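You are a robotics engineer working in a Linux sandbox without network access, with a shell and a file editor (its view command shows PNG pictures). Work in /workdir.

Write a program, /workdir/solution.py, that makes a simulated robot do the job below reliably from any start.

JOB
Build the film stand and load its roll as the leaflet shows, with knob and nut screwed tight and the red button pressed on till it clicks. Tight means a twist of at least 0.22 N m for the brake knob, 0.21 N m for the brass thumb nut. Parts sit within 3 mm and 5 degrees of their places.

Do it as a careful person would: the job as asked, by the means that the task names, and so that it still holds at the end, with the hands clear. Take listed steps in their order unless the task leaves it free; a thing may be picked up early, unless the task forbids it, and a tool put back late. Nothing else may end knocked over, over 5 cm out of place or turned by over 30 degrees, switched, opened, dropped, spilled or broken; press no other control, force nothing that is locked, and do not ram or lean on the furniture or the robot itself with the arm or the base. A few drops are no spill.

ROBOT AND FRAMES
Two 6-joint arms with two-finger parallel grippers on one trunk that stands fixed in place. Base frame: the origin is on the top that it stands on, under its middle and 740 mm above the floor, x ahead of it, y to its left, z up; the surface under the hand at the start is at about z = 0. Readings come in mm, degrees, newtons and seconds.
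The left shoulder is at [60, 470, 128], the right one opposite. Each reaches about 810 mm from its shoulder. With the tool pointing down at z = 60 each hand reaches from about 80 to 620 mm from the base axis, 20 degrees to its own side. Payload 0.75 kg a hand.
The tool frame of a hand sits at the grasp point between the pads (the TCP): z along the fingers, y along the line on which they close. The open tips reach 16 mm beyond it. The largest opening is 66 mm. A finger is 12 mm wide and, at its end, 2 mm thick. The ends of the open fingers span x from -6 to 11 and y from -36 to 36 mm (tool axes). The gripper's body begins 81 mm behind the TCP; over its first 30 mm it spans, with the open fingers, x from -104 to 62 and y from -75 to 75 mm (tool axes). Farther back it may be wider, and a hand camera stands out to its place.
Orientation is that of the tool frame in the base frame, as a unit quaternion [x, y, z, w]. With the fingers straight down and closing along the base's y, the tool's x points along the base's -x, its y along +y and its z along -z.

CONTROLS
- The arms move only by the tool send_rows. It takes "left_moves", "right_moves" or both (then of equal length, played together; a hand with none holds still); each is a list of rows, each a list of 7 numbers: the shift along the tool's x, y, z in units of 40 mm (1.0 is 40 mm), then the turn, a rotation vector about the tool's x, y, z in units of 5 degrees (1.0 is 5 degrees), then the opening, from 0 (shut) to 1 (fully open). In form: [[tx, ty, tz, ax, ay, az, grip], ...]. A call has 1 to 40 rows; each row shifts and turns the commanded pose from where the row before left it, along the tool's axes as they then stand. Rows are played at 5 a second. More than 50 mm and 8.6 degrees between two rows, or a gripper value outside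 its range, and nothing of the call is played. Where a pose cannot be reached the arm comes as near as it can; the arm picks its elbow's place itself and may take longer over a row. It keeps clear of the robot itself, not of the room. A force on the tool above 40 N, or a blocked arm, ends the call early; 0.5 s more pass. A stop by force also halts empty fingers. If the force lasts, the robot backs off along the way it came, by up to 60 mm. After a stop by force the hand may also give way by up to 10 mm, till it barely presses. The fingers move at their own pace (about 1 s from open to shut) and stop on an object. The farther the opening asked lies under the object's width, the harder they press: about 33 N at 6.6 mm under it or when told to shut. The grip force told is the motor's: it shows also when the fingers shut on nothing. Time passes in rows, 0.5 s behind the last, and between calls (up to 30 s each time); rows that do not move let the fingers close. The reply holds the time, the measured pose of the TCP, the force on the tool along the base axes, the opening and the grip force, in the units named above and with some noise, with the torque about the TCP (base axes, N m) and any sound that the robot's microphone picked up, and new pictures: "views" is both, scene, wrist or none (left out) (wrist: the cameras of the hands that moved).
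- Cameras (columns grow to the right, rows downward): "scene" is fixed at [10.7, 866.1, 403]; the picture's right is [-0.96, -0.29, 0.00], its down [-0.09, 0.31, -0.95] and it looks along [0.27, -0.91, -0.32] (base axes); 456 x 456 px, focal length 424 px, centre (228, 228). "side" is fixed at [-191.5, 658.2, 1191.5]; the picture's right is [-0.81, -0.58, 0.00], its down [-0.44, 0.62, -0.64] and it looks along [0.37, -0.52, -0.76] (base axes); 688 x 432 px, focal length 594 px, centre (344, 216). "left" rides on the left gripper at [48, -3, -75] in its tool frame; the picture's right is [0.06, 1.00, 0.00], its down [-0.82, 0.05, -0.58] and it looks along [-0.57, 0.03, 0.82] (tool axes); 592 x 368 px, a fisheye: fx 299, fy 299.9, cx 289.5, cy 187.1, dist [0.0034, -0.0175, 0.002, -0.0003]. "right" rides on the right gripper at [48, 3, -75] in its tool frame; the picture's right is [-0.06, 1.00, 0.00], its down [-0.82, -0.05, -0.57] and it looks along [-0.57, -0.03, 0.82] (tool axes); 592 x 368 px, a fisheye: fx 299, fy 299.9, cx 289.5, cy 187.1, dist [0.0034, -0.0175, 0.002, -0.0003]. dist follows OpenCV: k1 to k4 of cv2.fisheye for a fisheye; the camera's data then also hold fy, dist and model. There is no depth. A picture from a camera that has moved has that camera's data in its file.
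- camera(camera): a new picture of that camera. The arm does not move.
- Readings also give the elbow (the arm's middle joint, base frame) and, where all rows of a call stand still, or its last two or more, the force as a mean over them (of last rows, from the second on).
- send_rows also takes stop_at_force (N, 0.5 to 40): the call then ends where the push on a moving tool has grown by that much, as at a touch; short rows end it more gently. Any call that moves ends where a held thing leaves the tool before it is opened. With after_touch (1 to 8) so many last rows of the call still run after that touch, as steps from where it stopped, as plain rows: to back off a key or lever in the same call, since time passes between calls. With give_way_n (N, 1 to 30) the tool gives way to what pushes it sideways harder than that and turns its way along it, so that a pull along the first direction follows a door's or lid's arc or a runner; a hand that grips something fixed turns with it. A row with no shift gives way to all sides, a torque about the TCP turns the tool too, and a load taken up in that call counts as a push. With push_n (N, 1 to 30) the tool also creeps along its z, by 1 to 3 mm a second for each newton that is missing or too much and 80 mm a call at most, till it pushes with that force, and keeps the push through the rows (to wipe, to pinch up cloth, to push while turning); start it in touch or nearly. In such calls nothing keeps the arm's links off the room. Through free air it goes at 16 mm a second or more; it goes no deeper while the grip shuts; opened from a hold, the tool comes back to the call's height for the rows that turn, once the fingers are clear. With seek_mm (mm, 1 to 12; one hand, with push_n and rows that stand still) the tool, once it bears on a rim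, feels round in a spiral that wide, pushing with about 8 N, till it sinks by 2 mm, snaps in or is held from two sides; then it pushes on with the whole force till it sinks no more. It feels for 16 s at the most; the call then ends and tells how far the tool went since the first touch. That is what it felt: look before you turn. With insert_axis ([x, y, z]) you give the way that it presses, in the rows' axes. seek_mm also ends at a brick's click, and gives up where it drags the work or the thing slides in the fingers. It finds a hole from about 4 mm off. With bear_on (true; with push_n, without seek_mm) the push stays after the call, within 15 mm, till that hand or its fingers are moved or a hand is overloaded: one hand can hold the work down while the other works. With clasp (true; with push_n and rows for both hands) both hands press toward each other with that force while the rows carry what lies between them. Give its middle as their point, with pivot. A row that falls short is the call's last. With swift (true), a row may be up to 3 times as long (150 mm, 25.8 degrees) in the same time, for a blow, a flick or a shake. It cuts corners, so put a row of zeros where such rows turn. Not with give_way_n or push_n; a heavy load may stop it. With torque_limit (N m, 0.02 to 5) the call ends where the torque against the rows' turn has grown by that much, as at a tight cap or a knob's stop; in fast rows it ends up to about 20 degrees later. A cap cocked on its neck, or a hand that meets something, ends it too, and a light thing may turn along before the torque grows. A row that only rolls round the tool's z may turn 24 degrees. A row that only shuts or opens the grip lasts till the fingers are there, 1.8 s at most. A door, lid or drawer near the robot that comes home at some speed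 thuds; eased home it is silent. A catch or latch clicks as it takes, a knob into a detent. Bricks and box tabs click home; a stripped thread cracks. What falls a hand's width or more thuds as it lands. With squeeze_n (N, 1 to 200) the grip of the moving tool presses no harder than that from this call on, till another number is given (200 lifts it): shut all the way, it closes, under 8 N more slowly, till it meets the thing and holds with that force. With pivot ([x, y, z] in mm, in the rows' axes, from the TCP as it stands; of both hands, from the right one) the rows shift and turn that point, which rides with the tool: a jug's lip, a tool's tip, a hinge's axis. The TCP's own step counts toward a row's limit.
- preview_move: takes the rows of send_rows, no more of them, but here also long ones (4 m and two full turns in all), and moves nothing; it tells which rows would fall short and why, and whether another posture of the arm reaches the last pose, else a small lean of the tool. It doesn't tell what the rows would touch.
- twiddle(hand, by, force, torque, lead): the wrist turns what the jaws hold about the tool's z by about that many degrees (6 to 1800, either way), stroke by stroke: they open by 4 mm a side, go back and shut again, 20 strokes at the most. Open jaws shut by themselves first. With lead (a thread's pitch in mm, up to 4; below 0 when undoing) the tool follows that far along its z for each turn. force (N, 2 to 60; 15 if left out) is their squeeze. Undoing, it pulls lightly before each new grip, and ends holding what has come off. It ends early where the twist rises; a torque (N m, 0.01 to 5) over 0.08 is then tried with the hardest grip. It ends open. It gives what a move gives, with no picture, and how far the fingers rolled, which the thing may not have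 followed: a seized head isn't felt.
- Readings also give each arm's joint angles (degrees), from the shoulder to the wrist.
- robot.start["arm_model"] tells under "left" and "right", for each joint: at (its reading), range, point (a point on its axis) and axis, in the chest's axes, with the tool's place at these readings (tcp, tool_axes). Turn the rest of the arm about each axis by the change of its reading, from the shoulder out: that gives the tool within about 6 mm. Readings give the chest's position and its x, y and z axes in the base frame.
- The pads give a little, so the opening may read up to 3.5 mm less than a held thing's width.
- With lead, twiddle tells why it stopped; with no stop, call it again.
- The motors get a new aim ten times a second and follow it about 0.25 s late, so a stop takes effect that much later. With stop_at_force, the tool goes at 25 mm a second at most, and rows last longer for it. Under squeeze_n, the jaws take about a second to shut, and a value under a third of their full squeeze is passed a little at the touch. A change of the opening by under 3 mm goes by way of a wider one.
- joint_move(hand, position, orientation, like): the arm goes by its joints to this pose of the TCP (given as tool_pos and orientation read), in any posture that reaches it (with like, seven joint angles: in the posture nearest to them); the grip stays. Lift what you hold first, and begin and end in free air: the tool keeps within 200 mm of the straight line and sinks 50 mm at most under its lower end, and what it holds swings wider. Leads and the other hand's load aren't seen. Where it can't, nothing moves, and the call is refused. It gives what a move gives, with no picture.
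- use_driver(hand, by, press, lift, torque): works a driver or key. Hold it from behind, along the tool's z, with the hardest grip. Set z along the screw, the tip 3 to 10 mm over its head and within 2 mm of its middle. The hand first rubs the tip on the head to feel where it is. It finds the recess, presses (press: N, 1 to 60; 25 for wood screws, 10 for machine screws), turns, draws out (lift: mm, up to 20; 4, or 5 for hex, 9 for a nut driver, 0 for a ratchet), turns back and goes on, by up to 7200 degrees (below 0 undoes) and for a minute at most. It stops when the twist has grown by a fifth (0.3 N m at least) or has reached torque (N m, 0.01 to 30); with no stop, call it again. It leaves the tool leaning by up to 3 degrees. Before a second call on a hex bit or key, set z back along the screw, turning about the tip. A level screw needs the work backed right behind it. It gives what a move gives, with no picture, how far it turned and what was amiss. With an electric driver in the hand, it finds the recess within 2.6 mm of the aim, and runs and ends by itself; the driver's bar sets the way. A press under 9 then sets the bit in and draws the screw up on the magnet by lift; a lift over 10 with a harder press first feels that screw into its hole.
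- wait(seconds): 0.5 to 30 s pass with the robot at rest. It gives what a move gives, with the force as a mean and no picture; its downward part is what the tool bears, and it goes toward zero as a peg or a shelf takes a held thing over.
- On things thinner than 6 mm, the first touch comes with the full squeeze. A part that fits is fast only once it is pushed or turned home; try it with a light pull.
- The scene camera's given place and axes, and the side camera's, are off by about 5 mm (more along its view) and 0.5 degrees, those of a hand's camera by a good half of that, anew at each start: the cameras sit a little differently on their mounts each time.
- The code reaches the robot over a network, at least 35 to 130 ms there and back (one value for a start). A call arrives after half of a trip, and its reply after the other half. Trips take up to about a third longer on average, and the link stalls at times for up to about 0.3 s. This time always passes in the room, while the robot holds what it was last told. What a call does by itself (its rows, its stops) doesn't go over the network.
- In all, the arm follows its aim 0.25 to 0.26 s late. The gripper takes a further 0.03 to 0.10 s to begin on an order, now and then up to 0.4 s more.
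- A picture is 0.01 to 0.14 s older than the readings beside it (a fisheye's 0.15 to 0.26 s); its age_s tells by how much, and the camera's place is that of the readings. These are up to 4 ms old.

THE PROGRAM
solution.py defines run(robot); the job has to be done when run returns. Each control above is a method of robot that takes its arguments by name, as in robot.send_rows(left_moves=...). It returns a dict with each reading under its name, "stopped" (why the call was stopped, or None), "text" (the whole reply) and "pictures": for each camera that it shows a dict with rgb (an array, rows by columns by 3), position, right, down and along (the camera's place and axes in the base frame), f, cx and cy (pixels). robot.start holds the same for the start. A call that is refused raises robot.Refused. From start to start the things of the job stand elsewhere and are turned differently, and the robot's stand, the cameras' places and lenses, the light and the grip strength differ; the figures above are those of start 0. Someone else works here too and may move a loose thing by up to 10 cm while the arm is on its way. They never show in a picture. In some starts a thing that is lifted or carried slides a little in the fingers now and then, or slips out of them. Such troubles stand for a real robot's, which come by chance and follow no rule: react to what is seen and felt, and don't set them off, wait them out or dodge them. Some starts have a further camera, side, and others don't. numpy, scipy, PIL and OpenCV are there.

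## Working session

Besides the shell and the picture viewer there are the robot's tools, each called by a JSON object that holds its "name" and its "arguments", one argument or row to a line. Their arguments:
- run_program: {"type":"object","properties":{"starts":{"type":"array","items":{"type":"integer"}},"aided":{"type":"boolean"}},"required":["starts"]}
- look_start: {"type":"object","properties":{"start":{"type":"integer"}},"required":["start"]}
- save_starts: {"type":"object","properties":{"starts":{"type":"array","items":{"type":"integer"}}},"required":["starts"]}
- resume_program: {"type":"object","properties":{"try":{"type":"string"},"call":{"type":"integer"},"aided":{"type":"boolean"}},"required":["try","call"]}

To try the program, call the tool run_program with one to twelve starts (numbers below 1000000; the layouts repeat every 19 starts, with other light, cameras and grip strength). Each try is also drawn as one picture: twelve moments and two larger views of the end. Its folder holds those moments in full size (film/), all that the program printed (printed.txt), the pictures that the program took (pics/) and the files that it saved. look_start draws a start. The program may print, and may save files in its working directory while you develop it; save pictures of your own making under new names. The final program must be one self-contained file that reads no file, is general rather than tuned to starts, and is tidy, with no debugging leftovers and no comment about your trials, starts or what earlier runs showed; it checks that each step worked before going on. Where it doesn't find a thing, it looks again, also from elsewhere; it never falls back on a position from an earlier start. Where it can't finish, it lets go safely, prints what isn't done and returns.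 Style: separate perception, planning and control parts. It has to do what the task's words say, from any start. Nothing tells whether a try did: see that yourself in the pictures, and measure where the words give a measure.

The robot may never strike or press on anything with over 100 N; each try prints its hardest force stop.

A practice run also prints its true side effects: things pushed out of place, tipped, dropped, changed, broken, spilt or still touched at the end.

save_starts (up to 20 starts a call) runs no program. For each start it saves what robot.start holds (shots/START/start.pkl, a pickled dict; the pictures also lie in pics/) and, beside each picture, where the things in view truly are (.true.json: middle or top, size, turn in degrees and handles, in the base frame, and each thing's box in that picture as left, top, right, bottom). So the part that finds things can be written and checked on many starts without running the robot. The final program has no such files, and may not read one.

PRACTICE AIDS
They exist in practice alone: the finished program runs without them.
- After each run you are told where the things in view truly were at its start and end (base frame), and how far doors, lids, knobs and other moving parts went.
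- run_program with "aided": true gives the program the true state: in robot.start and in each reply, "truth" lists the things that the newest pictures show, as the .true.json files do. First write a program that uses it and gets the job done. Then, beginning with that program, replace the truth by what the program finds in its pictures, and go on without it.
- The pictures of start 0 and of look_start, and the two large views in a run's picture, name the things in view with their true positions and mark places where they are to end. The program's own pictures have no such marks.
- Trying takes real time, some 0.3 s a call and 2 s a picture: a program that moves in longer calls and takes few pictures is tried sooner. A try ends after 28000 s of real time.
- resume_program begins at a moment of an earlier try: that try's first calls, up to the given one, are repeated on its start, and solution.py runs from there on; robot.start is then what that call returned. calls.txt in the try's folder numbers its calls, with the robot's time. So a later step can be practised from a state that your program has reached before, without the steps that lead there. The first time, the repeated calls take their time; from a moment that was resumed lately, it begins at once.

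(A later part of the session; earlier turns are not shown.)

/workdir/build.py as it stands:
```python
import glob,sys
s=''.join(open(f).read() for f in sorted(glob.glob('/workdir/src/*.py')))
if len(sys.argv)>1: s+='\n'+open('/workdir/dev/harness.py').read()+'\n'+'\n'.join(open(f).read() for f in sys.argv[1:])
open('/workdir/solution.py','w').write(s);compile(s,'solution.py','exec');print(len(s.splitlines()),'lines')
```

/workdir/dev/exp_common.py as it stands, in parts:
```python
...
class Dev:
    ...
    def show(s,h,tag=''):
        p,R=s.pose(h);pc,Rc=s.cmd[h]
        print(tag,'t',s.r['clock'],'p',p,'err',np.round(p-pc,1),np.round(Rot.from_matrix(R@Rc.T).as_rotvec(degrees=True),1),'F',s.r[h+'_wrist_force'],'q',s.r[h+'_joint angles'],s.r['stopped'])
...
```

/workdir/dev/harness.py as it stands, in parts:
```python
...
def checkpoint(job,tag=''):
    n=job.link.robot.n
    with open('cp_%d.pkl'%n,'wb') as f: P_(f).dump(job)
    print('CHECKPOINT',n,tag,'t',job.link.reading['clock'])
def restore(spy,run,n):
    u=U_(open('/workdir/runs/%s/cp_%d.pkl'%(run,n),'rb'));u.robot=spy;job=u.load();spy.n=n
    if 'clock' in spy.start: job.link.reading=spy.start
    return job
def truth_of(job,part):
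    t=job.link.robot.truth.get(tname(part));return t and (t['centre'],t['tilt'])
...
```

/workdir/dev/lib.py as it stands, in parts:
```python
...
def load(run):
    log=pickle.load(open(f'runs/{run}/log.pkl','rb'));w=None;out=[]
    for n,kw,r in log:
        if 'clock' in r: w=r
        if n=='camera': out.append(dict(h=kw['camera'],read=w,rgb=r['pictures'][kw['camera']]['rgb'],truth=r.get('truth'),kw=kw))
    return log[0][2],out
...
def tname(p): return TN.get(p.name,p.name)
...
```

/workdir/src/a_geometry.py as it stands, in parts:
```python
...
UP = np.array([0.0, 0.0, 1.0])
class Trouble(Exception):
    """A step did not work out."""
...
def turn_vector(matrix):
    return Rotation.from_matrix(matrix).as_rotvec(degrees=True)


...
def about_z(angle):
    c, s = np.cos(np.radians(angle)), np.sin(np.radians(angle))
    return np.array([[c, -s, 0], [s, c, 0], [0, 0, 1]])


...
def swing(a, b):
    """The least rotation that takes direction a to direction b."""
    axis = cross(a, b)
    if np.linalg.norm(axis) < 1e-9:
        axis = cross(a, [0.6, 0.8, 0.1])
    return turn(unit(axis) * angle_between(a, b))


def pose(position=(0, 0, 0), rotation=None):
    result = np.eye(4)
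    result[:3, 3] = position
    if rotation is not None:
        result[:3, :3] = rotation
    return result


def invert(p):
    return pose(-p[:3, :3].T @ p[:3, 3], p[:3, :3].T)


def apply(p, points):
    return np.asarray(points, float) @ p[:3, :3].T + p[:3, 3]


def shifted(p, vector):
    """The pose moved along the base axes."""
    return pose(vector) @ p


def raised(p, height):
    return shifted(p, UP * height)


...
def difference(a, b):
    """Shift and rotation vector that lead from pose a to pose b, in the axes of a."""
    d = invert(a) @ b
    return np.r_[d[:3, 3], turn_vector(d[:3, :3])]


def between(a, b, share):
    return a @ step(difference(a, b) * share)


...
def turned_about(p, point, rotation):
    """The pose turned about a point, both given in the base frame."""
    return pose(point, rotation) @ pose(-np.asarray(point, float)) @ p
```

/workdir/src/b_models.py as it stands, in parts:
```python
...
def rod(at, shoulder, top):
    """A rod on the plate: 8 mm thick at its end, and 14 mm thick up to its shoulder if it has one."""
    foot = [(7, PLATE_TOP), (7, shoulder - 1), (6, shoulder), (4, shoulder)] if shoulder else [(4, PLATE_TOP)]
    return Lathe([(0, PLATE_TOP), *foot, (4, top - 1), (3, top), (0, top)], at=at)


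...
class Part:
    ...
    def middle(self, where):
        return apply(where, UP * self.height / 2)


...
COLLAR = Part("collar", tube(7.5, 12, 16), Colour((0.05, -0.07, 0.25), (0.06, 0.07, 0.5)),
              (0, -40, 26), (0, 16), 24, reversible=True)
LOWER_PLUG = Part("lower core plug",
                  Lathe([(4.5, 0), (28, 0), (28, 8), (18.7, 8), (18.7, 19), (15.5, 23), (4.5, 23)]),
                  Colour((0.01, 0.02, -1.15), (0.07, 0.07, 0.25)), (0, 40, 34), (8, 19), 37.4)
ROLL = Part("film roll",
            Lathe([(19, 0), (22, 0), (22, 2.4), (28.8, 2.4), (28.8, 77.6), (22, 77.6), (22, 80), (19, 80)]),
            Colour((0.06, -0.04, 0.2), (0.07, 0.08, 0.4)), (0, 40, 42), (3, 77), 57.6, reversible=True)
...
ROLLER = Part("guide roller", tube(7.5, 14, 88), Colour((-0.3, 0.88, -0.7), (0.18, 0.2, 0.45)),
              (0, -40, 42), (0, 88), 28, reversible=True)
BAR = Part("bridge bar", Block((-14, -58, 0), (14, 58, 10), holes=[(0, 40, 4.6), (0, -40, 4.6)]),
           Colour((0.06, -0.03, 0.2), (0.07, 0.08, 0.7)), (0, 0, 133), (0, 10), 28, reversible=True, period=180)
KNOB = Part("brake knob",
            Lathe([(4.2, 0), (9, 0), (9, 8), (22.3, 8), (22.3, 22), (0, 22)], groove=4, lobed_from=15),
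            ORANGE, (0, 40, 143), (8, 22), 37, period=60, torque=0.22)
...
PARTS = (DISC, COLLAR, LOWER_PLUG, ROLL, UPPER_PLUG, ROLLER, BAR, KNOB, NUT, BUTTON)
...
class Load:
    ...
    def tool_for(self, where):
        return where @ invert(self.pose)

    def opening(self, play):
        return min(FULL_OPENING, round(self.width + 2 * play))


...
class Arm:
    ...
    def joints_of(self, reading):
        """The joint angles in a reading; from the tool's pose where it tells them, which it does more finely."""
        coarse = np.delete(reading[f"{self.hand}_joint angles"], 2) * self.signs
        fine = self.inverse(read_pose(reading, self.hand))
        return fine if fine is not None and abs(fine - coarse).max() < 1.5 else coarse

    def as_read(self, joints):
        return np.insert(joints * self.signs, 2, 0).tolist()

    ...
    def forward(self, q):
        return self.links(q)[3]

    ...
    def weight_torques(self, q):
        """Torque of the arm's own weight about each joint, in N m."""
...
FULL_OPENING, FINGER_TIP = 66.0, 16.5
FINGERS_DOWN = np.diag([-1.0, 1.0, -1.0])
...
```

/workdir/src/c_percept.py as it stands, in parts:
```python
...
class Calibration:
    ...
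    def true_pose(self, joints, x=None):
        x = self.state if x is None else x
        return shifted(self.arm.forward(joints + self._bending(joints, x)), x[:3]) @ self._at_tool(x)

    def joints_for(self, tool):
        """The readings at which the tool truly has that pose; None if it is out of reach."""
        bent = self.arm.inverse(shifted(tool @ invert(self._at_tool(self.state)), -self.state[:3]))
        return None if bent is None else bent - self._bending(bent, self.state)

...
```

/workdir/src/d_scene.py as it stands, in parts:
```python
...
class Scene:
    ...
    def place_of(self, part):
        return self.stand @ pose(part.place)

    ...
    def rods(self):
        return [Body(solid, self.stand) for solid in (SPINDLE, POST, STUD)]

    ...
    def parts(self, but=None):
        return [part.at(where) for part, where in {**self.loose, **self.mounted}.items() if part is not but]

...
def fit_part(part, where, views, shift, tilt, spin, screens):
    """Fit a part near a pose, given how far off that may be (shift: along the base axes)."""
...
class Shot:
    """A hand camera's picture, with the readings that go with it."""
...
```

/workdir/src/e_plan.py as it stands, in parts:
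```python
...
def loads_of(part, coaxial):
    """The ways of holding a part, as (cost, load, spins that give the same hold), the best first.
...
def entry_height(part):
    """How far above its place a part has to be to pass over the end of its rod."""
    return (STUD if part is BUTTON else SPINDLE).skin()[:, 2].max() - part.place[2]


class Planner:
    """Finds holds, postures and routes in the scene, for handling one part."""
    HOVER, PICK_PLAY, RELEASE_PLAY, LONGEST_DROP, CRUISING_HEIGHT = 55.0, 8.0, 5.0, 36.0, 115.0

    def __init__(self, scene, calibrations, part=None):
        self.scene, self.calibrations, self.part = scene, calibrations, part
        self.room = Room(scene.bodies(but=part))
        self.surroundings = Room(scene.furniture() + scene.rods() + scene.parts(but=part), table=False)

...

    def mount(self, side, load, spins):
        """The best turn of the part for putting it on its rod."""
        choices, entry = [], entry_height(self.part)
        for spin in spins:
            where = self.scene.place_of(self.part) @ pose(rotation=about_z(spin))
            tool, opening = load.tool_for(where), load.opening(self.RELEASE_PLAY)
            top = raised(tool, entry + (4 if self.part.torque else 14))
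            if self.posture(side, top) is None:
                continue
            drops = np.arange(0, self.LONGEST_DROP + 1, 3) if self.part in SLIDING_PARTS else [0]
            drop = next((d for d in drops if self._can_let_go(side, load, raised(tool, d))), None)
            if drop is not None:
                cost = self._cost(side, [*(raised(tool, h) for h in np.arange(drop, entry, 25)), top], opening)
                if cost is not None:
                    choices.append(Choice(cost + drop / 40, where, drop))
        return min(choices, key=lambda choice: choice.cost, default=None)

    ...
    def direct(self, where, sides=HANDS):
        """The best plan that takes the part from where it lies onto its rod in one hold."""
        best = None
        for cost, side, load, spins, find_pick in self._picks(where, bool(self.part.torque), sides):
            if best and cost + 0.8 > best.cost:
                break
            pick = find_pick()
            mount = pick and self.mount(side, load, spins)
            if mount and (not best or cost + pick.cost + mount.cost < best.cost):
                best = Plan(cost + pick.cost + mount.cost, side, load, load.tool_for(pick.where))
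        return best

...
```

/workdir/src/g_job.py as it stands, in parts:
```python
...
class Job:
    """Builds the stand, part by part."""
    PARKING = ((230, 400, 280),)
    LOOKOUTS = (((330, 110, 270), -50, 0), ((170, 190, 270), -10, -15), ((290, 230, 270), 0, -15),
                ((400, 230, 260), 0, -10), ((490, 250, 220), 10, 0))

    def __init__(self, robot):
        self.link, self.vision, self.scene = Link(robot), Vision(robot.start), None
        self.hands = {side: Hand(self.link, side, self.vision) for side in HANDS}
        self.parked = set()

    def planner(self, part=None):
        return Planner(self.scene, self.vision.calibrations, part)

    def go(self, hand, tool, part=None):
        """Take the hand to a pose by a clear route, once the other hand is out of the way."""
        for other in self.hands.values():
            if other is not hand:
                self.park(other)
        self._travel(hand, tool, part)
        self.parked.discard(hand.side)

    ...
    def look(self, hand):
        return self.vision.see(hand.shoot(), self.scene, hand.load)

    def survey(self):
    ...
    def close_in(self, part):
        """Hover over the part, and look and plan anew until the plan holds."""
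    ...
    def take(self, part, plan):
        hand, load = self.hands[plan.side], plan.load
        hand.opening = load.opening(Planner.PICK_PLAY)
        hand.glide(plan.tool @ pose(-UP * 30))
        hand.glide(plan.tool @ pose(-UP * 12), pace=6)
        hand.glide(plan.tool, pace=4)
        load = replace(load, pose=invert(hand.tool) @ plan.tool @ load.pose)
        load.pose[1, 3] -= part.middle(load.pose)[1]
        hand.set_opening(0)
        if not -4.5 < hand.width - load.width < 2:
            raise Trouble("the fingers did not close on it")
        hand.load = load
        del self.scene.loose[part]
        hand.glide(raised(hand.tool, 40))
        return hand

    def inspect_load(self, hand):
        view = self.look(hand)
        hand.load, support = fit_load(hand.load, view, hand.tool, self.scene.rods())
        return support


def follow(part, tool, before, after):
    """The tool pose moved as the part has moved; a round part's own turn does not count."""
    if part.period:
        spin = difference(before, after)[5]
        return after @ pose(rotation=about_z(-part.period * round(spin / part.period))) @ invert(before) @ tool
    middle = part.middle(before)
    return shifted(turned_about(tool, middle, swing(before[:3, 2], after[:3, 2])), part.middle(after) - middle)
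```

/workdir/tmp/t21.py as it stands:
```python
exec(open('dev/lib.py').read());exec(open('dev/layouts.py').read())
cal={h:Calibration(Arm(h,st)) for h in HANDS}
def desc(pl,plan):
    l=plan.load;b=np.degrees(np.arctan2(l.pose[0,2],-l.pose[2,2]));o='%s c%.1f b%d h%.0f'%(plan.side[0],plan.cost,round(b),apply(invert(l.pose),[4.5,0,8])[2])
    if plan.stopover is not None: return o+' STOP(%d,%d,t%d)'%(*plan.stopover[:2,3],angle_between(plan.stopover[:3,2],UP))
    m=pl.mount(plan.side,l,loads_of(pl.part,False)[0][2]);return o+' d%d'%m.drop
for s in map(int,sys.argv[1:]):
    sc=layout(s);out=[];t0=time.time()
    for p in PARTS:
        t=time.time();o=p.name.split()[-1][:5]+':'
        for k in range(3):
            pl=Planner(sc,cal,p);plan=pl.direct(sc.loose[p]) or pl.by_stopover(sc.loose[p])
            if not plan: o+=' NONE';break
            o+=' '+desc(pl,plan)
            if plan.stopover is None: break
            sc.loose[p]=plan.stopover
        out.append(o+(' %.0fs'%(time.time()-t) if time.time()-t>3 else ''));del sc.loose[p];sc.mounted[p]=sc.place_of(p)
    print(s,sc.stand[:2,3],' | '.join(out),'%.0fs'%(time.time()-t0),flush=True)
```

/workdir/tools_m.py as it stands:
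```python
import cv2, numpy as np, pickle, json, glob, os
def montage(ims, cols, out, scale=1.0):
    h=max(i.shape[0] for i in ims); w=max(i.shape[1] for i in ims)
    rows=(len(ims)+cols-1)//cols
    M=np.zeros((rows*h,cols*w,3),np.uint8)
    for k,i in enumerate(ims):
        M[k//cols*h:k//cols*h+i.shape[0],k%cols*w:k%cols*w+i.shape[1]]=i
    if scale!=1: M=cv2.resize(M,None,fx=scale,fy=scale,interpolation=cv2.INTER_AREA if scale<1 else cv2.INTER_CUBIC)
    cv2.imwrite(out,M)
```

```bash
cd /workdir && cat > src/f_control.py <<'E'


# ======================================================================================
# Control
# ======================================================================================

class Link:
    """The robot and its newest readings."""

    def __init__(self, robot):
        self.robot, self.reading = robot, robot.start

    def call(self, name, **arguments):
        try:
            reply = getattr(self.robot, name)(**arguments)
        except self.robot.Refused as refusal:
            raise Trouble(f"{name} was refused: {refusal}") from refusal
        if "clock" in reply:
            self.reading = reply
        return reply


class Hand:
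    """Moves one hand to true poses, allowing for the sag and the friction of its joints."""
    SAG = np.array([0, 0.14, 0.13, 0.9, 0.45, 4.0])
    FRICTION = np.array([0.12, 0.62, 0.52, 0.23, 0.24, 0.23])
    RUN_UP = np.array([0.8, 0.8, 1.0, 0.8, 0.8, 0.8])
    MOST_ROWS = 40

    def __init__(self, link, side, vision):
        self.link, self.side, self.vision, self.arm = link, side, vision, vision.arms[side]
        self.command, self.opening, self.load = None, FULL_OPENING, None
        self.lead, self.bias = np.zeros(6), np.zeros(6)

    @property
    def calibration(self):
        return self.vision.calibrations[self.side]

    @property
    def joints(self):
        return self.arm.joints_of(self.link.reading)

    @property
    def tool(self):
        return self.calibration.true_pose(self.joints)

    @property
    def width(self):
        return self.link.reading[f"{self.side}_width"]

    @property
    def held(self):
        """The pose of the part in the fingers."""
        return self.tool @ self.load.pose

    def shoot(self):
        self.link.call("wait", seconds=0.5)
        picture = self.link.call("camera", camera=self.side)["pictures"][self.side]
        return Shot(self.side, picture["rgb"], self.joints, self.width)

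    def _send(self, steps, **options):
        """Play steps of the tool. After a stop, or a move of the robot's own making, the command is not known."""
        rows = [[*(np.divide(six, [40, 40, 40, 5, 5, 5]).tolist()), self.opening / FULL_OPENING] for six in steps]
        reply = self.link.call("send_rows", **{f"{self.side}_moves": rows}, **options)
        if reply["stopped"] or options:
            self.command = None
        if reply["stopped"] and not options:
            raise Trouble(reply["stopped"])
        return reply

    def _aim(self, joints):
        """The command that brings the arm to the joint angles."""
        aim = joints - self.SAG * self.arm.weight_torques(joints) + self.lead * self.FRICTION + self.bias
        return self.arm.forward(aim)

    def _reset_command(self):
        """Command the present pose outright, so that the rows that follow start from a known one."""
        self.lead, self.bias = np.zeros(6), np.zeros(6)
        command = self._aim(self.joints)
        self.link.call("joint_move", hand=self.side, position=command[:3, 3].tolist(), like=self.arm.as_read(self.joints),
                       orientation=Rotation.from_matrix(command[:3, :3]).as_quat().tolist())
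        self.command = command

    def _follow(self, postures):
        """Pass through the postures, one to a row, each joint led in the way that it turns."""
        if self.command is None:
            self._reset_command()
        steps, last = [], self.joints
        for joints in [*postures, postures[-1]]:
            turning = abs(joints - last) > 0.06
            self.lead = np.where(turning, np.sign(joints - last), self.lead)
            last = np.where(turning, joints, last)
            steps.append(difference(self.command, self._aim(joints)))
            self.command = self._aim(joints)
        for first in range(0, len(steps), self.MOST_ROWS):
            self._send(steps[first:first + self.MOST_ROWS])

    def _learn(self, before, wanted):
        """Take in by how much the joints that moved have missed their aim."""
        self.bias -= 0.6 * np.clip(self.joints - wanted, -0.8, 0.8) * (abs(wanted - before) > 0.5)

    def travel(self, route):
        """Go through free air by the joints, at an even pace."""
        self.bias = np.zeros(6)
        corners = [self.joints, *route]
        fine = np.concatenate([np.linspace(a, b, 30) for a, b in zip(corners, corners[1:])])
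        tools = [self.arm.forward(joints) for joints in fine]
        steps = np.array([difference(a, b) for a, b in zip(tools, tools[1:])]).reshape(-1, 2, 3)
        rows = np.r_[0, np.cumsum((np.linalg.norm(steps, axis=2) / [30, 6.2]).max(1) + 1e-6)]
        count = int(rows[-1]) + 1
        marks = np.r_[0.4, np.arange(1, count), count - 0.4, count] * rows[-1] / count
        self._follow(np.transpose([np.interp(marks, rows, column) for column in fine.T]))

    def _joints_for(self, tool):
        joints = self.calibration.joints_for(tool)
        if joints is None:
            raise Trouble("the pose is out of reach")
        return joints

    def glide(self, target, pace=10.0, start=None, learn=False):
        """Go straight to a pose, at so many mm to a row. Only a move that touches nothing can teach about the joints."""
        start, before = self.tool if start is None else start, self.joints
        span = difference(start, target)
        count = 1 + int(max(np.linalg.norm(span[:3]) / pace, np.linalg.norm(span[3:]) / 5))
        postures = [self._joints_for(between(start, target, (k + 1) / count)) for k in range(count)]
        self._follow(postures)
        if learn:
            self._learn(before, postures[-1])

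    def settle(self, target, point, tolerance, tries=4):
        """Step down onto a pose, anew until a point of the tool is near enough to its place.

        Every joint takes a distinct step, in the way that it will go on turning, as only that lands alike each time.
        """
        wanted = self._joints_for(target)
        downward = 2 * (self._joints_for(raised(target, -5)) - wanted)
        above = wanted - np.where(downward < 0, -1, 1) * np.maximum(abs(downward), self.RUN_UP)
        for left in reversed(range(tries)):
            self._follow([above, above, above, wanted])
            miss = apply(self.tool, point) - apply(target, point)
            if not left or np.hypot(*miss[:2]) < tolerance:
                return miss
            self._learn(above, wanted)

    def set_opening(self, opening):
        self.opening = opening
        self._send(np.zeros((3, 6)))

    def seek(self, force, reach):
        """Feel downward for a hole, and push on into it."""
        down = self.tool[:3, :3].T @ -UP
        return self._send(np.zeros((2, 6)), push_n=force, seek_mm=reach, insert_axis=down.tolist())

    def twiddle(self, **arguments):
        reply = self.link.call("twiddle", hand=self.side, **arguments)
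        self.opening, self.command = self.width, None
        return reply
E
python3 - <<'E'
def sub(f,a,b,n=1):
    s=open(f).read();assert s.count(a)>=1,(f,a);open(f,'w').write(s.replace(a,b) if n==0 else s.replace(a,b,n))
sub('src/e_plan.py','''    def mount(self, side, load, spins):''','''    def mount(self, side, load):''')
sub('src/e_plan.py','''        choices, entry = [], entry_height(self.part)
        for spin in spins:''','''        choices, entry = [], entry_height(self.part)
        for spin in range(0, 360, 180 if self.part is BAR else 15):''')
sub('src/e_plan.py','self.mount(side, load, spins)','self.mount(side, load)')
sub('src/e_plan.py','''class Planner:''','''def fit_height(part):
    """How far above its place a part comes to a close fit: at its rod's end, the post's shoulder or the plug's cone."""
    if part is ROLL:
        return LOWER_PLUG.place[2] + LOWER_PLUG.height - part.place[2]
    return BAR.place[2] - part.place[2] if part in (COLLAR, ROLLER) else entry_height(part)


class Planner:''')
sub('tmp/t21.py','pl.mount(plan.side,l,loads_of(pl.part,False)[0][2])','pl.mount(plan.side,l)')
sub('src/g_job.py','PARKING = ((230, 400, 280),)','PARKING = ((330, 450, 260),)')
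sub('src/g_job.py','''        hand.glide(plan.tool @ pose(-UP * 30))
        hand.glide(plan.tool @ pose(-UP * 12), pace=6)
''','''        hand.glide(plan.tool @ pose(-UP * 30), learn=True)
        hand.glide(plan.tool @ pose(-UP * 12), pace=6, learn=True)
''')
sub('src/g_job.py','''        return support

''','''        return support

    def line_up(self, hand):
        """Hold the load over its rod. Gives its place, and the tool's pose that would put it there."""
        part = hand.load.part
        choice = self.planner(part).mount(hand.side, hand.load)
        if not choice:
            raise Trouble("it cannot be put on as it is held")
        self.go(hand, raised(hand.load.tool_for(choice.where), entry_height(part) + 14), part)
        self.inspect_load(hand)
        return choice, follow(part, hand.tool, hand.held, choice.where)

    def enter(self, hand, goal, depth):
        """Bring the load that deep into its close fit, feeling for the hole if it lands on the rim."""
        part = hand.load.part
        gate = raised(goal, fit_height(part))

        def is_in():
            return hand.held[2, 3] < part.place[2] + fit_height(part) - depth

        if fit_height(part) < entry_height(part):
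            hand.glide(raised(gate, 14), pace=6, learn=True)
        hand.settle(raised(gate, 6), hand.load.pose[:3, 3], tolerance=0.7)
        hand.glide(raised(gate, -9), pace=3, start=raised(gate, 6))
        if not is_in():
            hand.glide(raised(gate, 3))
            hand.seek(force=6, reach=5)
        return is_in()

    def release(self, hand):
        hand.set_opening(hand.load.opening(Planner.RELEASE_PLAY))
        hand.load = None

''')
sub('src/g_job.py','''    if part.period:
        spin = difference(before, after)[5]
        return after @ pose(rotation=about_z(-part.period * round(spin / part.period))) @ invert(before) @ tool
''','''    if part.period:
        spin = difference(before, after)[5]
        return after @ pose(rotation=about_z(-part.period * round(spin / part.period))) @ invert(before) @ tool
''')
E
cat >> dev/harness.py <<'E'
def note(r): return [l for l in r['text'].splitlines() if not l.startswith(('left','right','chest','clock'))]
def trace(cls,name,show):
    f=getattr(cls,name)
    def g(self,*a,**k):
        r=f(self,*a,**k);t=show(self,r,*a,**k)
        if t is not None: print('  ',name,t)
        return r
    setattr(cls,name,g)
def off(hand): return hand.held[:3,3]-apply(JOB[0].scene.stand,hand.load.part.place)
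JOB=[None]
def F(hand): return np.array(hand.link.reading[hand.side+'_wrist_force'])
trace(Hand,'settle',lambda s,r,*a,**k:'n%d miss %s bias %s'%(s.link.robot.n,r,s.bias))
trace(Hand,'seek',lambda s,r,*a,**k:'n%d %s %s'%(s.link.robot.n,off(s),note(r)))
trace(Job,'enter',lambda s,r,h,*a,**k:'n%d %s off %s F %s'%(s.link.robot.n,r,off(h),F(h)))
trace(Job,'inspect_load',lambda s,r,h:'%.2f w %.1f pose %s %s est %s true %s'%(r,h.width,h.load.pose[:3,3],turn_vector(h.load.pose[:3,:3]@FINGERS_DOWN),h.load.part.middle(h.held),truth_of(s,h.load.part)))
E
cat > dev/e4.py <<'E'
def experiment(spy):
    job=JOB[0]=Job(spy);job.survey();print('stand',job.scene.stand[:3,3],turn_vector(job.scene.stand[:3,:3]),[p.name for p in PARTS if p not in job.scene.loose])
    checkpoint(job,'survey')
    for part in PARTS[:8]:
        print('==',part.name);plan=job.close_in(part);print('  seen',part.middle(job.scene.loose[part]),truth_of(job,part),plan.side,'stop',plan.stopover is not None)
        hand=job.take(part,plan)
        for k in range(3):
            m,goal=job.line_up(hand)
            if k==0: checkpoint(job,'over '+part.name)
            if part is KNOB: return
            if job.enter(hand,goal,3): break
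            hand.glide(raised(goal,entry_height(part)+14))
        else: return
        hand.glide(raised(goal,m.drop or -3),pace=6);print('   low',off(hand),F(hand))
        job.release(hand);job.scene.mounted[part]=m.where
        hand.glide(raised(goal,entry_height(part)+14),pace=12);v=job.look(hand)
        f=fit_part(part,m.where,[v],(1,1,5),1,3,job.scene.rods()+job.scene.parts(but=part));print('   check',f.pose[:3,3]-m.where[:3,3],'%.2f'%f.support,f.count,truth_of(job,part))
        checkpoint(job,'done '+part.name)
E
python3 build.py dev/e4.py
```

```text
1785 lines
```

{"name": "run_program", "arguments": {
  "starts": [6,7],
  "aided": true
}}

```text
start 6: the program ran to its end; ended at 233 s after 126 calls; force stops 0; side effects: none; picture: runs/012_start6/film.png
truly, at the start (base frame, mm): brake disc middle [240.0, 273.0, 16.0], turned 66.0 degrees; lower core plug middle [430.0, 281.0, 24.0], turned -63.0 degrees; bundling film roll middle [143.0, -93.0, 52.0], turned -7.0 degrees; upper core plug middle [111.0, -327.0, 13.0], turned 154.0 degrees; collar middle [120.0, -219.0, 8.0], turned -151.0 degrees; guide roller middle [150.0, 276.0, 56.0], turned -14.0 degrees; bridge bar middle [126.0, 69.0, 16.0], turned -151.0 degrees; brake knob middle [301.0, 352.0, 11.0], turned -86.0 degrees; brass thumb nut middle [405.0, -96.0, 20.0], turned 155.0 degrees; film catch button middle [166.0, 209.0, 21.0], turned 76.0 degrees; film stand base middle [303.0, 0.0, 82.0], turned -90.0 degrees; film stand board middle [283.0, 0.0, 13.0], turned -90.0 degrees; film stand leaflet middle [551.0, -14.0, 133.0], turned -90.0 degrees
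truly, at the end (base frame, mm): brake disc middle [303.0, 40.0, 30.0], turned 10.0 degrees; lower core plug middle [303.0, 40.0, 45.0], turned -105.0 degrees; bundling film roll middle [304.0, 40.0, 82.0], turned 19.0 degrees; upper core plug middle [41.0, -271.0, 13.0], turned 154.0 degrees; collar middle [304.0, -40.0, 34.0], turned -92.0 degrees; guide roller middle [150.0, 276.0, 56.0], turned -14.0 degrees; bridge bar middle [126.0, 69.0, 16.0], turned -151.0 degrees; brake knob middle [301.0, 352.0, 11.0], turned -86.0 degrees; brass thumb nut middle [405.0, -96.0, 20.0], turned 155.0 degrees; film catch button middle [166.0, 209.0, 21.0], turned 76.0 degrees; film stand board middle [283.0, 0.0, 13.0], turned -90.0 degrees; film stand base middle [303.0, 0.0, 82.0], turned -90.0 degrees; folded teal t-shirt middle [170.0, 770.0, 31.0], turned -89.0 degrees; folded teal t-shirt middle [173.0, 774.0, 10.0], turned -91.0 degrees
.93 w 42.5 pose [ 3.83 -0.05 17.1 ] [ 0.1  -0.13 -0.1 ] est [306.81  39.1  169.23] true ([303.0, 39.0, 169.0], 0)
CHECKPOINT 46 over brake disc t 80.3
   settle n47 miss [-0.19  0.62 -5.48] bias [0. 0. 0. 0. 0. 0.]
   enter n48 True off [  0.69  -0.46 113.25] F [  9.8 -16.2   3.6]
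   low [ 0.33 -0.36 34.86] [ 1.9 -1.6  5. ]
   check [-0.36  0.09  0.02] 1.00 74 ([303.0, 40.0, 30.0], 0)
CHECKPOINT 53 done brake disc t 92.5
== collar
  seen [ 123.75 -217.99    7.96] ([120.0, -219.0, 8.0], 0) right stop False
   inspect_load 0.86 w 22.8 pose [ 4.11  0.06 17.82] [-0.28  0.33 -0.11] est [305.98 -40.18 175.28] true ([303.0, -41.0, 175.0], 1)
CHECKPOINT 65 over collar t 119.6
   settle n70 miss [-1.04 -0.55  0.25] bias [ 0.16 -0.11 -0.03  0.17  0.12  0.16]
   enter n71 True off [-0.83 -0.28 95.86] F [3.4 5.5 5.6]
   low [-0.57  0.92 34.09] [2.2 1.6 5.6]
   check [0.33 0.07 1.98] 0.86 46 ([304.0, -40.0, 34.0], 0)
CHECKPOINT 76 done collar t 138.2
== lower core plug
  seen [433.28 281.63  24.16] ([430.0, 281.0, 24.0], 0) left stop False
   inspect_load 0.73 w 35.0 pose [ 5.13 -0.05 24.41] [ 0.33  0.18 -0.13] est [305.42  38.74 179.16] true ([302.0, 39.0, 179.0], 1)
CHECKPOINT 88 over lower core plug t 160.9
   settle n90 miss [ 0.24  0.63 -2.07] bias [-0.12 -0.15 -0.23  0.14  0.15 -0.09]
   enter n91 True off [  0.23   0.37 105.74] F [  9.9 -18.4   2.6]
   low [ 0.21 -0.04 22.  ] [ 0.7 -2.4  4.9]
   check [-0.02 -0.12  0.09] 0.85 189 ([303.0, 40.0, 46.0], 0)
CHECKPOINT 96 done lower core plug t 175.1
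== film roll
  seen [146.38 -92.15  52.34] ([143.0, -93.0, 52.0], 0) left stop False
   inspect_load 0.90 w 56.3 pose [13.48 -0.02 51.87] [ 0.04 11.25  0.22] est [309.19  43.95 201.27] true ([306.0, 43.0, 200.0], 1)
CHECKPOINT 107 over film roll t 192.8
   settle n112 miss [-0.9   0.41  2.12] bias [-0.    0.06  0.23  0.12 -0.37  0.23]
   enter n113 True off [0.12 1.62 7.08] F [ 1.7 -2.3  7.9]
   low [ 2.02 -1.02  6.36] [ 1.5 -0.8 16.1]
   check [ 0.07 -0.05  1.32] 0.98 253 ([304.0, 40.0, 82.0], 0)
CHECKPOINT 118 done film roll t 212.5
== upper core plug
  seen [ 110.15 -330.73   12.39] ([41.0, -271.0, 13.0], 0) right stop False
Traceback (most recent call last):
  File "solution.py", line 1749, in run
    try: experiment(spy)
         ~~~~~~~~~~^^^^^
  File "solution.py", line 1773, in experiment
    hand=job.take(part,plan)
  File "solution.py", line 1658, in take
    raise Trouble("the fingers did not close on it")
<run_path>.Trouble: the fingers did not close on it

start 7: the program ran to its end; ended at 375 s after 189 calls; force stops 0; side effects: fs knob is still touched; picture: runs/012_start7/film.png
truly, at the start (base frame, mm): brake disc middle [261.0, -147.0, 16.0], turned -109.0 degrees; lower core plug middle [542.0, 316.0, 21.0], turned -58.0 degrees; bundling film roll middle [452.0, -153.0, 52.0], turned 85.0 degrees; upper core plug middle [264.0, -30.0, 25.0], turned 52.0 degrees; collar middle [236.0, -231.0, 20.0], turned -141.0 degrees; guide roller middle [315.0, 119.0, 56.0], turned -99.0 degrees; bridge bar middle [459.0, -289.0, 17.0], turned 137.0 degrees; brake knob middle [399.0, 343.0, 13.0], turned 138.0 degrees; brass thumb nut middle [265.0, -362.0, 8.0], turned -45.0 degrees; film catch button middle [271.0, 108.0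, 21.0], turned -13.0 degrees; folded teal t-shirt middle [270.0, 770.0, 31.0], turned -89.0 degrees; folded teal t-shirt middle [273.0, 774.0, 10.0], turned -91.0 degrees
truly, at the end (base frame, mm): brake disc middle [403.0, 40.0, 30.0], turned -80.0 degrees; lower core plug middle [403.0, 40.0, 45.0], turned -102.0 degrees; bundling film roll middle [404.0, 41.0, 82.0], turned 25.0 degrees; upper core plug middle [403.0, 41.0, 119.0], turned 85.0 degrees; collar middle [403.0, -39.0, 34.0], turned -88.0 degrees; guide roller middle [403.0, -40.0, 86.0], turned -116.0 degrees; bridge bar middle [403.0, 1.0, 137.0], turned -90.0 degrees; brake knob middle [401.0, 41.0, 178.0], turned 30.0 degrees; brass thumb nut middle [265.0, -362.0, 8.0], turned -45.0 degrees; film catch button middle [271.0, 108.0, 21.0], turned -13.0 degrees; film stand base middle [403.0, 0.0, 82.0], turned -90.0 degrees; film stand board middle [383.0, 0.0, 13.0], turned -90.0 degrees; film stand leaflet middle [643.0, 0.0, 133.0], turned -90.0 degrees
NT 92 done lower core plug t 188.5
== film roll
  seen [ 455.   -146.9    53.45] ([452.0, -153.0, 52.0], 0) right stop False
   inspect_load 0.88 w 57.0 pose [-37.25  -0.17  65.09] [  0.09 -36.05   0.25] est [404.35  44.8  197.47] true ([404.0, 40.0, 196.0], 1)
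CHECKPOINT 104 over film roll t 215.6
   settle n109 miss [-1.29 -0.03  0.5 ] bias [-0.01 -0.1   0.28  0.02 -0.39  0.04]
   enter n110 True off [0.31 0.07 4.49] F [1.8 1.4 5.1]
   low [1.39 3.07 1.4 ] [5.3 5.8 8.9]
   check [0.2  0.16 1.27] 1.00 175 ([404.0, 41.0, 82.0], 0)
CHECKPOINT 115 done film roll t 234.5
== upper core plug
  seen [264.88 -27.4   24.48] ([264.0, -30.0, 25.0], 0) left stop False
   inspect_load 0.91 w 53.1 pose [ 8.61  0.81 20.12] [-1.75 11.89 -0.01] est [402.56  45.77 178.8 ] true ([403.0, 42.0, 178.0], 3)
CHECKPOINT 127 over upper core plug t 260.7
   settle n129 miss [-0.46 -0.52 -1.95] bias [ 0.13 -0.12 -0.36  0.03  0.22  0.18]
   enter n130 True off [-0.26 -0.34 34.53] F [ 13.6 -17.6   3. ]
   low [-0.12 -1.21 14.01] [  9.  -13.1   3.7]
   check [-0.06 -0.21  0.15] 0.94 101 ([403.0, 41.0, 119.0], 0)
CHECKPOINT 135 done upper core plug t 271.7
== guide roller
  seen [314.43 123.42  55.56] ([315.0, 119.0, 56.0], 0) right stop False
   inspect_load 0.77 w 26.7 pose [24.   -0.33 52.87] [ 0.5  24.11 -0.21] est [405.13 -34.61 206.61] true ([404.0, -40.0, 207.0], 1)
CHECKPOINT 147 over guide roller t 297.2
   settle n152 miss [-1.62 -1.07  0.97] bias [ 0.09 -0.17  0.36  0.28  0.09 -0.31]
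   enter n153 True off [ 0.06 -0.05 83.4 ] F [2.8 2.1 5.9]
   low [ 0.08 -0.23 -0.22] [3.9 4.1 8.5]
   check [-0.32  0.15  0.17] 0.93 42 ([403.0, -40.0, 86.0], 0)
CHECKPOINT 158 done guide roller t 317.2
== bridge bar
  seen [ 463.64 -283.04   17.09] ([459.0, -289.0, 17.0], 0) right stop False
   inspect_load 0.78 w 27.0 pose [ 8.59  0.01 18.13] [18.88 19.12 88.37] est [403.76   4.86 167.19] true ([403.0, 0.0, 166.0], 1)
CHECKPOINT 169 over bridge bar t 339.5
   settle n171 miss [-0.13  0.41 -1.83] bias [ 0.08 -0.41  0.1  -0.07 -0.11  0.17]
   enter n172 True off [-0.44  0.23  8.33] F [16.5 18.5  3.4]
   low [-0.22 -0.03 -0.55] [15.6 18.1  3.8]
   check [-0.53 -0.67 -0.11] 0.85 84 ([403.0, 1.0, 137.0], 0)
CHECKPOINT 177 done bridge bar t 350.3
== brake knob
  seen [396.37 347.88  10.33] ([399.0, 343.0, 13.0], 11) left stop False
   inspect_load 0.90 w 35.7 pose [-3.74  0.3  23.23] [-1.36  0.39 -0.41] est [400.85  44.37 177.22] true ([401.0, 41.0, 178.0], 3)
CHECKPOINT 189 over brake knob t 374.4
```

```bash
cd /workdir; cat runs/012_start7/printed.txt | head -22 | cut -c1-200; ls runs/012_start7/pics | tail -5; python3 - <<'E'
from tools_m import *
fs=sorted(glob.glob('runs/012_start7/pics/*left.png')+glob.glob('runs/012_start7/pics/*right.png'))[-4:]
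print(fs);montage([cv2.rotate(cv2.imread(f),cv2.ROTATE_180) for f in fs],2,'tmp/m.png',1.3)
E
cat > dev/e5.py <<'E'
def state(hand,tag,r=None):
    R=hand.link.reading;print(tag,'n',hand.link.robot.n,'t',R['clock'],'off',off(hand),'q6 %.1f'%hand.joints[5],'F',F(hand),'T',R[hand.side+'_wrist_torque'],'w',hand.width,note(r) if r else '')
def tr(job,hand,part):
    job.link.call('camera',camera=hand.side);t=job.link.robot.truth[tname(part)];print('    true',t['centre'],t['yaw'],t['tilt'],job.link.robot.truth['film stand base']['centre'],job.link.robot.truth['film stand base']['yaw'])
def experiment(spy):
    job=JOB[0]=restore(spy,'012_start7',189);hand=job.hands['left'];part=KNOB
    w=hand.held;place=job.scene.place_of(part);goal=shifted(turned_about(hand.tool,w[:3,3],swing(w[:3,2],UP)),place[:3,3]-w[:3,3])
    gate=raised(goal,fit_height(part));print(hand.calibration.joints_for(raised(gate,16)),hand.calibration.joints_for(gate))
    hand.settle(raised(gate,6),hand.load.pose[:3,3],0.7)
    hand.glide(raised(gate,-9),pace=3,start=raised(gate,6));state(hand,'plunged');tr(job,hand,part)
    hand.glide(raised(gate,-16),pace=3,start=raised(gate,-9));state(hand,'plunged');tr(job,hand,part)
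    checkpoint(job,'on')
    hand.glide(raised(gate,-3),pace=6,start=raised(gate,-16));state(hand,'eased')
    hand.set_opening(56);state(hand,'open');tr(job,hand,part)
E
python3 build.py dev/e5.py
```

```text
stand [403.72   5.15   0.  ] [0.   0.   0.77] []
CHECKPOINT 34 survey t 44.0
== brake disc
  seen [ 263.74 -144.12   16.09] ([261.0, -147.0, 16.0], 0) left stop False
   inspect_load 0.91 w 42.6 pose [10.34 -0.08 19.26] [ 0.3  24.4  -0.13] est [403.68  46.15 164.99] true ([404.0, 41.0, 164.0], 1)
CHECKPOINT 46 over brake disc t 98.0
   settle n47 miss [ 0.13  0.38 -1.95] bias [0. 0. 0. 0. 0. 0.]
   enter n48 True off [  0.41  -0.13 116.  ] F [ 0.3 -0.9  4.5]
   low [-0.33 -0.57 20.79] [0.3 0.2 4.1]
   check [ 0.01 -0.04  0.46] 1.00 9 ([403.0, 40.0, 30.0], 0)
CHECKPOINT 53 done brake disc t 111.1
== collar
  seen [ 239.42 -227.38   21.3 ] ([236.0, -231.0, 20.0], 0) right stop False
   inspect_load 0.78 w 22.5 pose [ 6.03  0.1  16.6 ] [ 0.18 12.19  0.15] est [402.27 -33.34 176.92] true ([401.0, -38.0, 176.0], 2)
CHECKPOINT 65 over collar t 137.6
   settle n67 miss [ 0.63 -0.08 -4.1 ] bias [ 0.    0.    0.13  0.   -0.07  0.  ]
   enter n68 True off [-0.15  0.57 98.73] F [11.2 13.4  4.5]
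   low [-0.08  0.78 34.33] [ 5.9  6.4 13. ]
   check [-0.65  0.33  1.35] 0.90 50 ([403.0, -39.0, 34.0], 0)
CHECKPOINT 73 done collar t 151.8
== lower core plug
  seen [539.19 322.85  21.58] ([542.0, 316.0, 21.0], 21) left stop False
207_right.png
211_left.json
211_left.png
220_left.json
220_left.png
['runs/012_start7/pics/198_right.png', 'runs/012_start7/pics/207_right.png', 'runs/012_start7/pics/211_left.png', 'runs/012_start7/pics/220_left.png']
1781 lines
```

View /workdir/tmp/m.png

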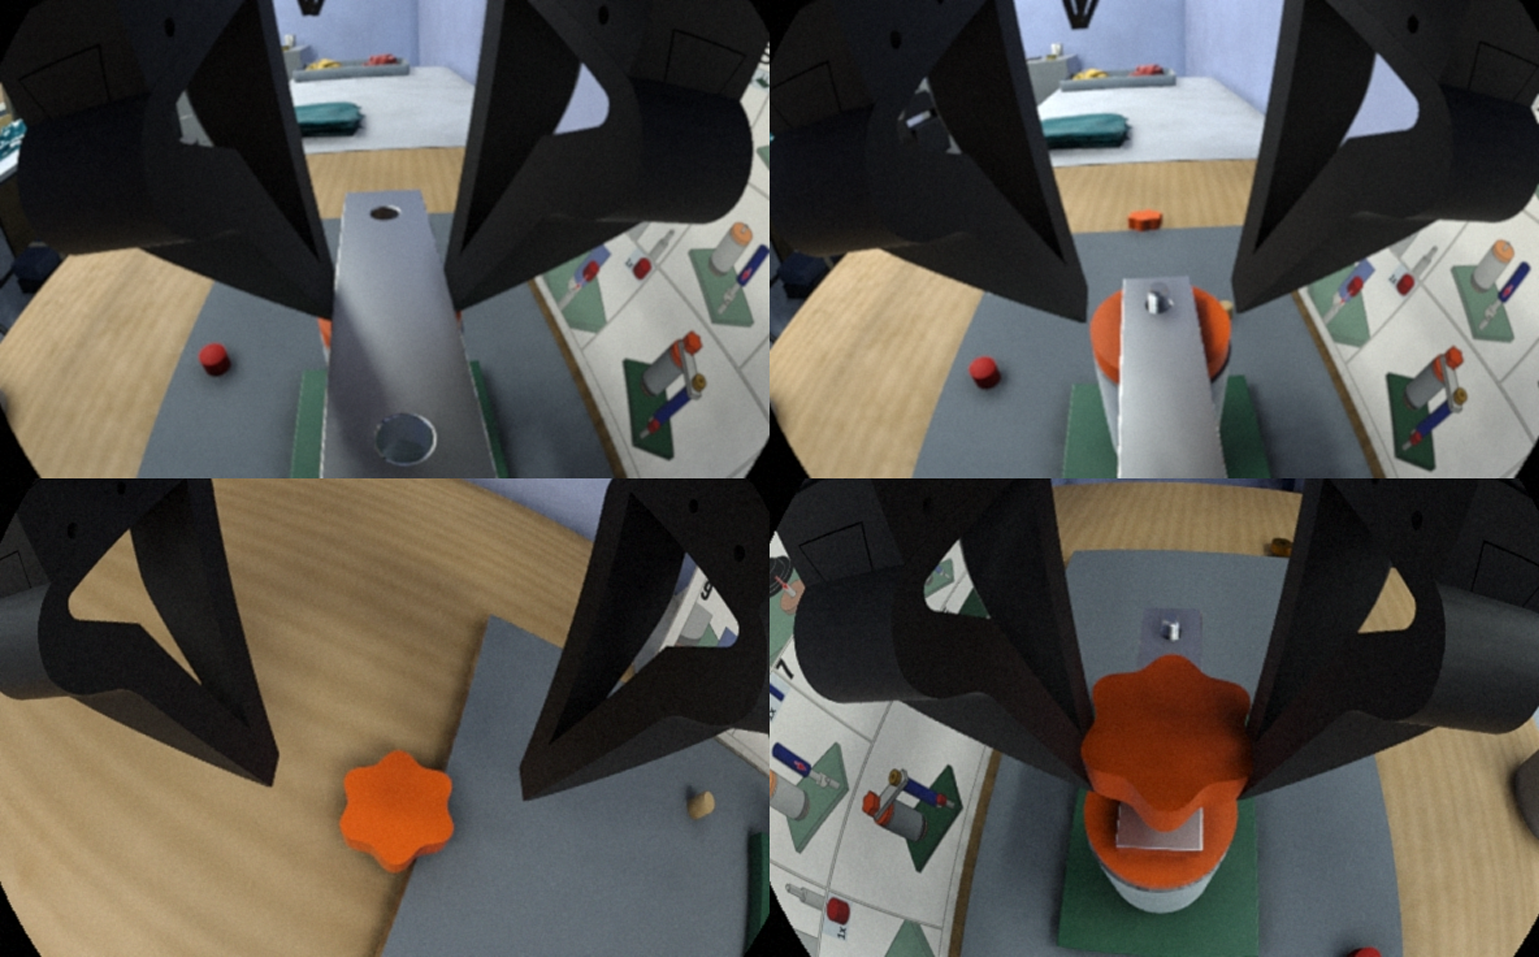

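{"name": "resume_program", "arguments": {
  "try": "012_start7",
  "call": 189,
  "aided": true
}}

```text
start 7: the program ran to its end; ended at 383 s after 8 calls; force stops 0; side effects: none; picture: runs/013_start7/film.png
truly, at the start (base frame, mm): brake disc middle [261.0, -147.0, 16.0], turned -109.0 degrees; lower core plug middle [542.0, 316.0, 21.0], turned -58.0 degrees; bundling film roll middle [452.0, -153.0, 52.0], turned 85.0 degrees; upper core plug middle [264.0, -30.0, 25.0], turned 52.0 degrees; collar middle [236.0, -231.0, 20.0], turned -141.0 degrees; guide roller middle [315.0, 119.0, 56.0], turned -99.0 degrees; bridge bar middle [459.0, -289.0, 17.0], turned 137.0 degrees; brake knob middle [399.0, 343.0, 13.0], turned 138.0 degrees; brass thumb nut middle [265.0, -362.0, 8.0], turned -45.0 degrees; film catch button middle [271.0, 108.0, 21.0], turned -13.0 degrees; folded teal t-shirt middle [270.0, 770.0, 31.0], turned -89.0 degrees; folded teal t-shirt middle [273.0, 774.0, 10.0], turned -91.0 degrees
truly, at the end (base frame, mm): brake disc middle [403.0, 40.0, 30.0], turned -80.0 degrees; lower core plug middle [403.0, 40.0, 45.0], turned -102.0 degrees; bundling film roll middle [404.0, 41.0, 82.0], turned 25.0 degrees; upper core plug middle [403.0, 41.0, 119.0], turned 85.0 degrees; collar middle [403.0, -39.0, 34.0], turned -88.0 degrees; guide roller middle [403.0, -40.0, 86.0], turned -116.0 degrees; bridge bar middle [403.0, 1.0, 137.0], turned -90.0 degrees; brake knob middle [403.0, 40.0, 160.0], turned 30.0 degrees; brass thumb nut middle [265.0, -362.0, 8.0], turned -45.0 degrees; film catch button middle [271.0, 108.0, 21.0], turned -13.0 degrees; film stand base middle [403.0, 0.0, 82.0], turned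 -90.0 degrees; film stand board middle [383.0, 0.0, 13.0], turned -90.0 degrees; film stand leaflet middle [643.0, 0.0, 133.0], turned -90.0 degrees
[-51.54  51.4   14.88  -0.1  112.78  39.71] [-51.54  45.91  28.76  -0.03 104.39  39.91]
   settle n190 miss [ 0.19 -0.49 -5.57] bias [0. 0. 0. 0. 0. 0.]
plunged n 191 t 378.0 off [-0.46 -1.39  5.43] q6 40.0 F [ 15.5 -18.8  11. ] T [0.33, 0.43, 0.04] w 35.4 
    true [403.0, 40.0, 160.0] 30.0 0 [403.0, 0.0, 82.0] -90.0
plunged n 193 t 379.5 off [-0.37 -1.4   5.32] q6 40.0 F [ 6.7 -9.  11.6] T [0.18, 0.44, -0.01] w 35.4 
    true [403.0, 40.0, 160.0] 30.0 0 [403.0, 0.0, 82.0] -90.0
CHECKPOINT 194 on t 379.5
eased n 195 t 381.0 off [-0.6  -1.13  5.29] q6 39.8 F [-15.   17.9  -9.3] T [-0.41, -0.34, -0.08] w 35.4 
open n 196 t 382.6 off [-0.75 -0.8   5.28] q6 39.4 F [-8.3 10.4 -4.3] T [-0.19, -0.17, -0.02] w 56.4 
    true [403.0, 40.0, 160.0] 30.0 0 [403.0, 0.0, 82.0] -90.0
```

```bash
cd /workdir; cat > dev/e5.py <<'E'
def state(hand,tag,r=None):
    R=hand.link.reading;print(tag,'n',hand.link.robot.n,'t',R['clock'],'tool',hand.tool[:3,3]-JOB[0].scene.place_of(KNOB)[:3,3],'q6 %.1f'%hand.joints[5],'F',F(hand),'T',R[hand.side+'_wrist_torque'],'w',hand.width,note(r) if r else '')
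def tr(job,hand,part):
    job.link.call('camera',camera=hand.side);t=job.link.robot.truth[tname(part)];print('    true',t['centre'],t['yaw'],t['tilt'],job.link.robot.truth['film stand base']['centre'],job.link.robot.truth['film stand base']['yaw'])
def experiment(spy):
    job=JOB[0]=restore(spy,'013_start7',194);hand=job.hands['left'];part=KNOB
    hand.set_opening(56);place=job.scene.place_of(part)
    R=hand.tool[:3,:3];R=swing(R[:,2],-UP)@R;goal=pose(place[:3,3]+UP*(6+19),R)
    hand.settle(goal,(0,0,0),0.7);state(hand,'coax')
    for k in range(5):
        r=hand.twiddle(by=720,force=15,torque=0.3,lead=1.25);state(hand,'tw',r);tr(job,hand,part)
        if 'twist' in r['text']: break
    checkpoint(job,'tight')
E
python3 build.py dev/e5.py
```

```text
1780 lines
```

{"name": "resume_program", "arguments": {
  "try": "013_start7",
  "call": 194,
  "aided": true
}}

```text
start 7: the program ran to its end; ended at 418 s after 14 calls; force stops 0; side effects: none; picture: runs/014_start7/film.png
truly, at the start (base frame, mm): brake disc middle [261.0, -147.0, 16.0], turned -109.0 degrees; lower core plug middle [542.0, 316.0, 21.0], turned -58.0 degrees; bundling film roll middle [452.0, -153.0, 52.0], turned 85.0 degrees; upper core plug middle [264.0, -30.0, 25.0], turned 52.0 degrees; collar middle [236.0, -231.0, 20.0], turned -141.0 degrees; guide roller middle [315.0, 119.0, 56.0], turned -99.0 degrees; bridge bar middle [459.0, -289.0, 17.0], turned 137.0 degrees; brake knob middle [399.0, 343.0, 13.0], turned 138.0 degrees; brass thumb nut middle [265.0, -362.0, 8.0], turned -45.0 degrees; film catch button middle [271.0, 108.0, 21.0], turned -13.0 degrees; folded teal t-shirt middle [270.0, 770.0, 31.0], turned -89.0 degrees; folded teal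 t-shirt middle [273.0, 774.0, 10.0], turned -91.0 degrees
truly, at the end (base frame, mm): brake disc middle [403.0, 40.0, 30.0], turned -80.0 degrees; lower core plug middle [403.0, 40.0, 45.0], turned -102.0 degrees; bundling film roll middle [404.0, 41.0, 82.0], turned 25.0 degrees; upper core plug middle [403.0, 41.0, 119.0], turned 85.0 degrees; collar middle [403.0, -39.0, 34.0], turned -88.0 degrees; guide roller middle [403.0, -40.0, 86.0], turned -116.0 degrees; bridge bar middle [403.0, 1.0, 137.0], turned -90.0 degrees; brake knob middle [304.0, 60.0, 26.0], turned -161.0 degrees; brass thumb nut middle [265.0, -362.0, 8.0], turned -45.0 degrees; film catch button middle [271.0, 108.0, 21.0], turned -13.0 degrees; film stand base middle [403.0, 0.0, 82.0], turned -90.0 degrees; film stand board middle [383.0, 0.0, 13.0], turned -90.0 degrees; film stand leaflet middle [643.0, 0.0, 133.0], turned -90.0 degrees
   settle n198 miss [-0.37 -0.16  0.1 ] bias [ 0.12  0.13 -0.96  0.01  0.69  0.18]
coax n 198 t 386.1 tool [-0.37 -0.16 25.1 ] q6 39.1 F [ 17.  -21.    6.8] T [0.23, 0.1, 0.06] w 56.4 
   [199 twiddle stopped: the grip shut on nothing]
tw n 199 t 408.9 tool [-0.73  3.59 27.05] q6 172.9 F [ 3.3 -2.8  1.4] T [0.25, 0.06, 0.01] w 0.0 ['heard: thud', 'fingers rolled: 110.0', 'strokes: 2', 'stopped: the grip shut on nothing']
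    true [304.0, 60.0, 26.0] -161.0 41 [403.0, 0.0, 82.0] -90.0
   [201 twiddle stopped: the jaws are shut, and hold nothing]
tw n 201 t 411.2 tool [-0.73  3.49 26.94] q6 172.8 F [ 2.2 -3.   2.2] T [0.19, 0.04, -0.02] w 0.0 ['fingers rolled: 0.0', 'strokes: 0', 'stopped: the jaws are shut, and hold nothing']
    true [304.0, 60.0, 26.0] -161.0 41 [403.0, 0.0, 82.0] -90.0
   [203 twiddle stopped: the jaws are shut, and hold nothing]
tw n 203 t 413.4 tool [-0.73  3.49 26.94] q6 172.8 F [ 1.4 -2.4  1.6] T [0.19, 0.08, 0.01] w 0.0 ['fingers rolled: 0.0', 'strokes: 0', 'stopped: the jaws are shut, and hold nothing']
    true [304.0, 60.0, 26.0] -161.0 41 [403.0, 0.0, 82.0] -90.0
   [205 twiddle stopped: the jaws are shut, and hold nothing]
tw n 205 t 415.6 tool [-0.63  3.49 26.95] q6 172.9 F [ 1.7 -2.1  1.2] T [0.13, 0.02, 0.05] w 0.0 ['fingers rolled: 0.0', 'strokes: 0', 'stopped: the jaws are shut, and hold nothing']
    true [304.0, 60.0, 26.0] -161.0 41 [403.0, 0.0, 82.0] -90.0
   [207 twiddle stopped: the jaws are shut, and hold nothing]
tw n 207 t 417.9 tool [-0.63  3.49 26.85] q6 172.9 F [ 2.  -2.4  1.2] T [0.13, 0.03, -0.03] w 0.0 ['fingers rolled: 0.0', 'strokes: 0', 'stopped: the jaws are shut, and hold nothing']
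    true [304.0, 60.0, 26.0] -161.0 41 [403.0, 0.0, 82.0] -90.0
CHECKPOINT 208 tight t 417.9
```

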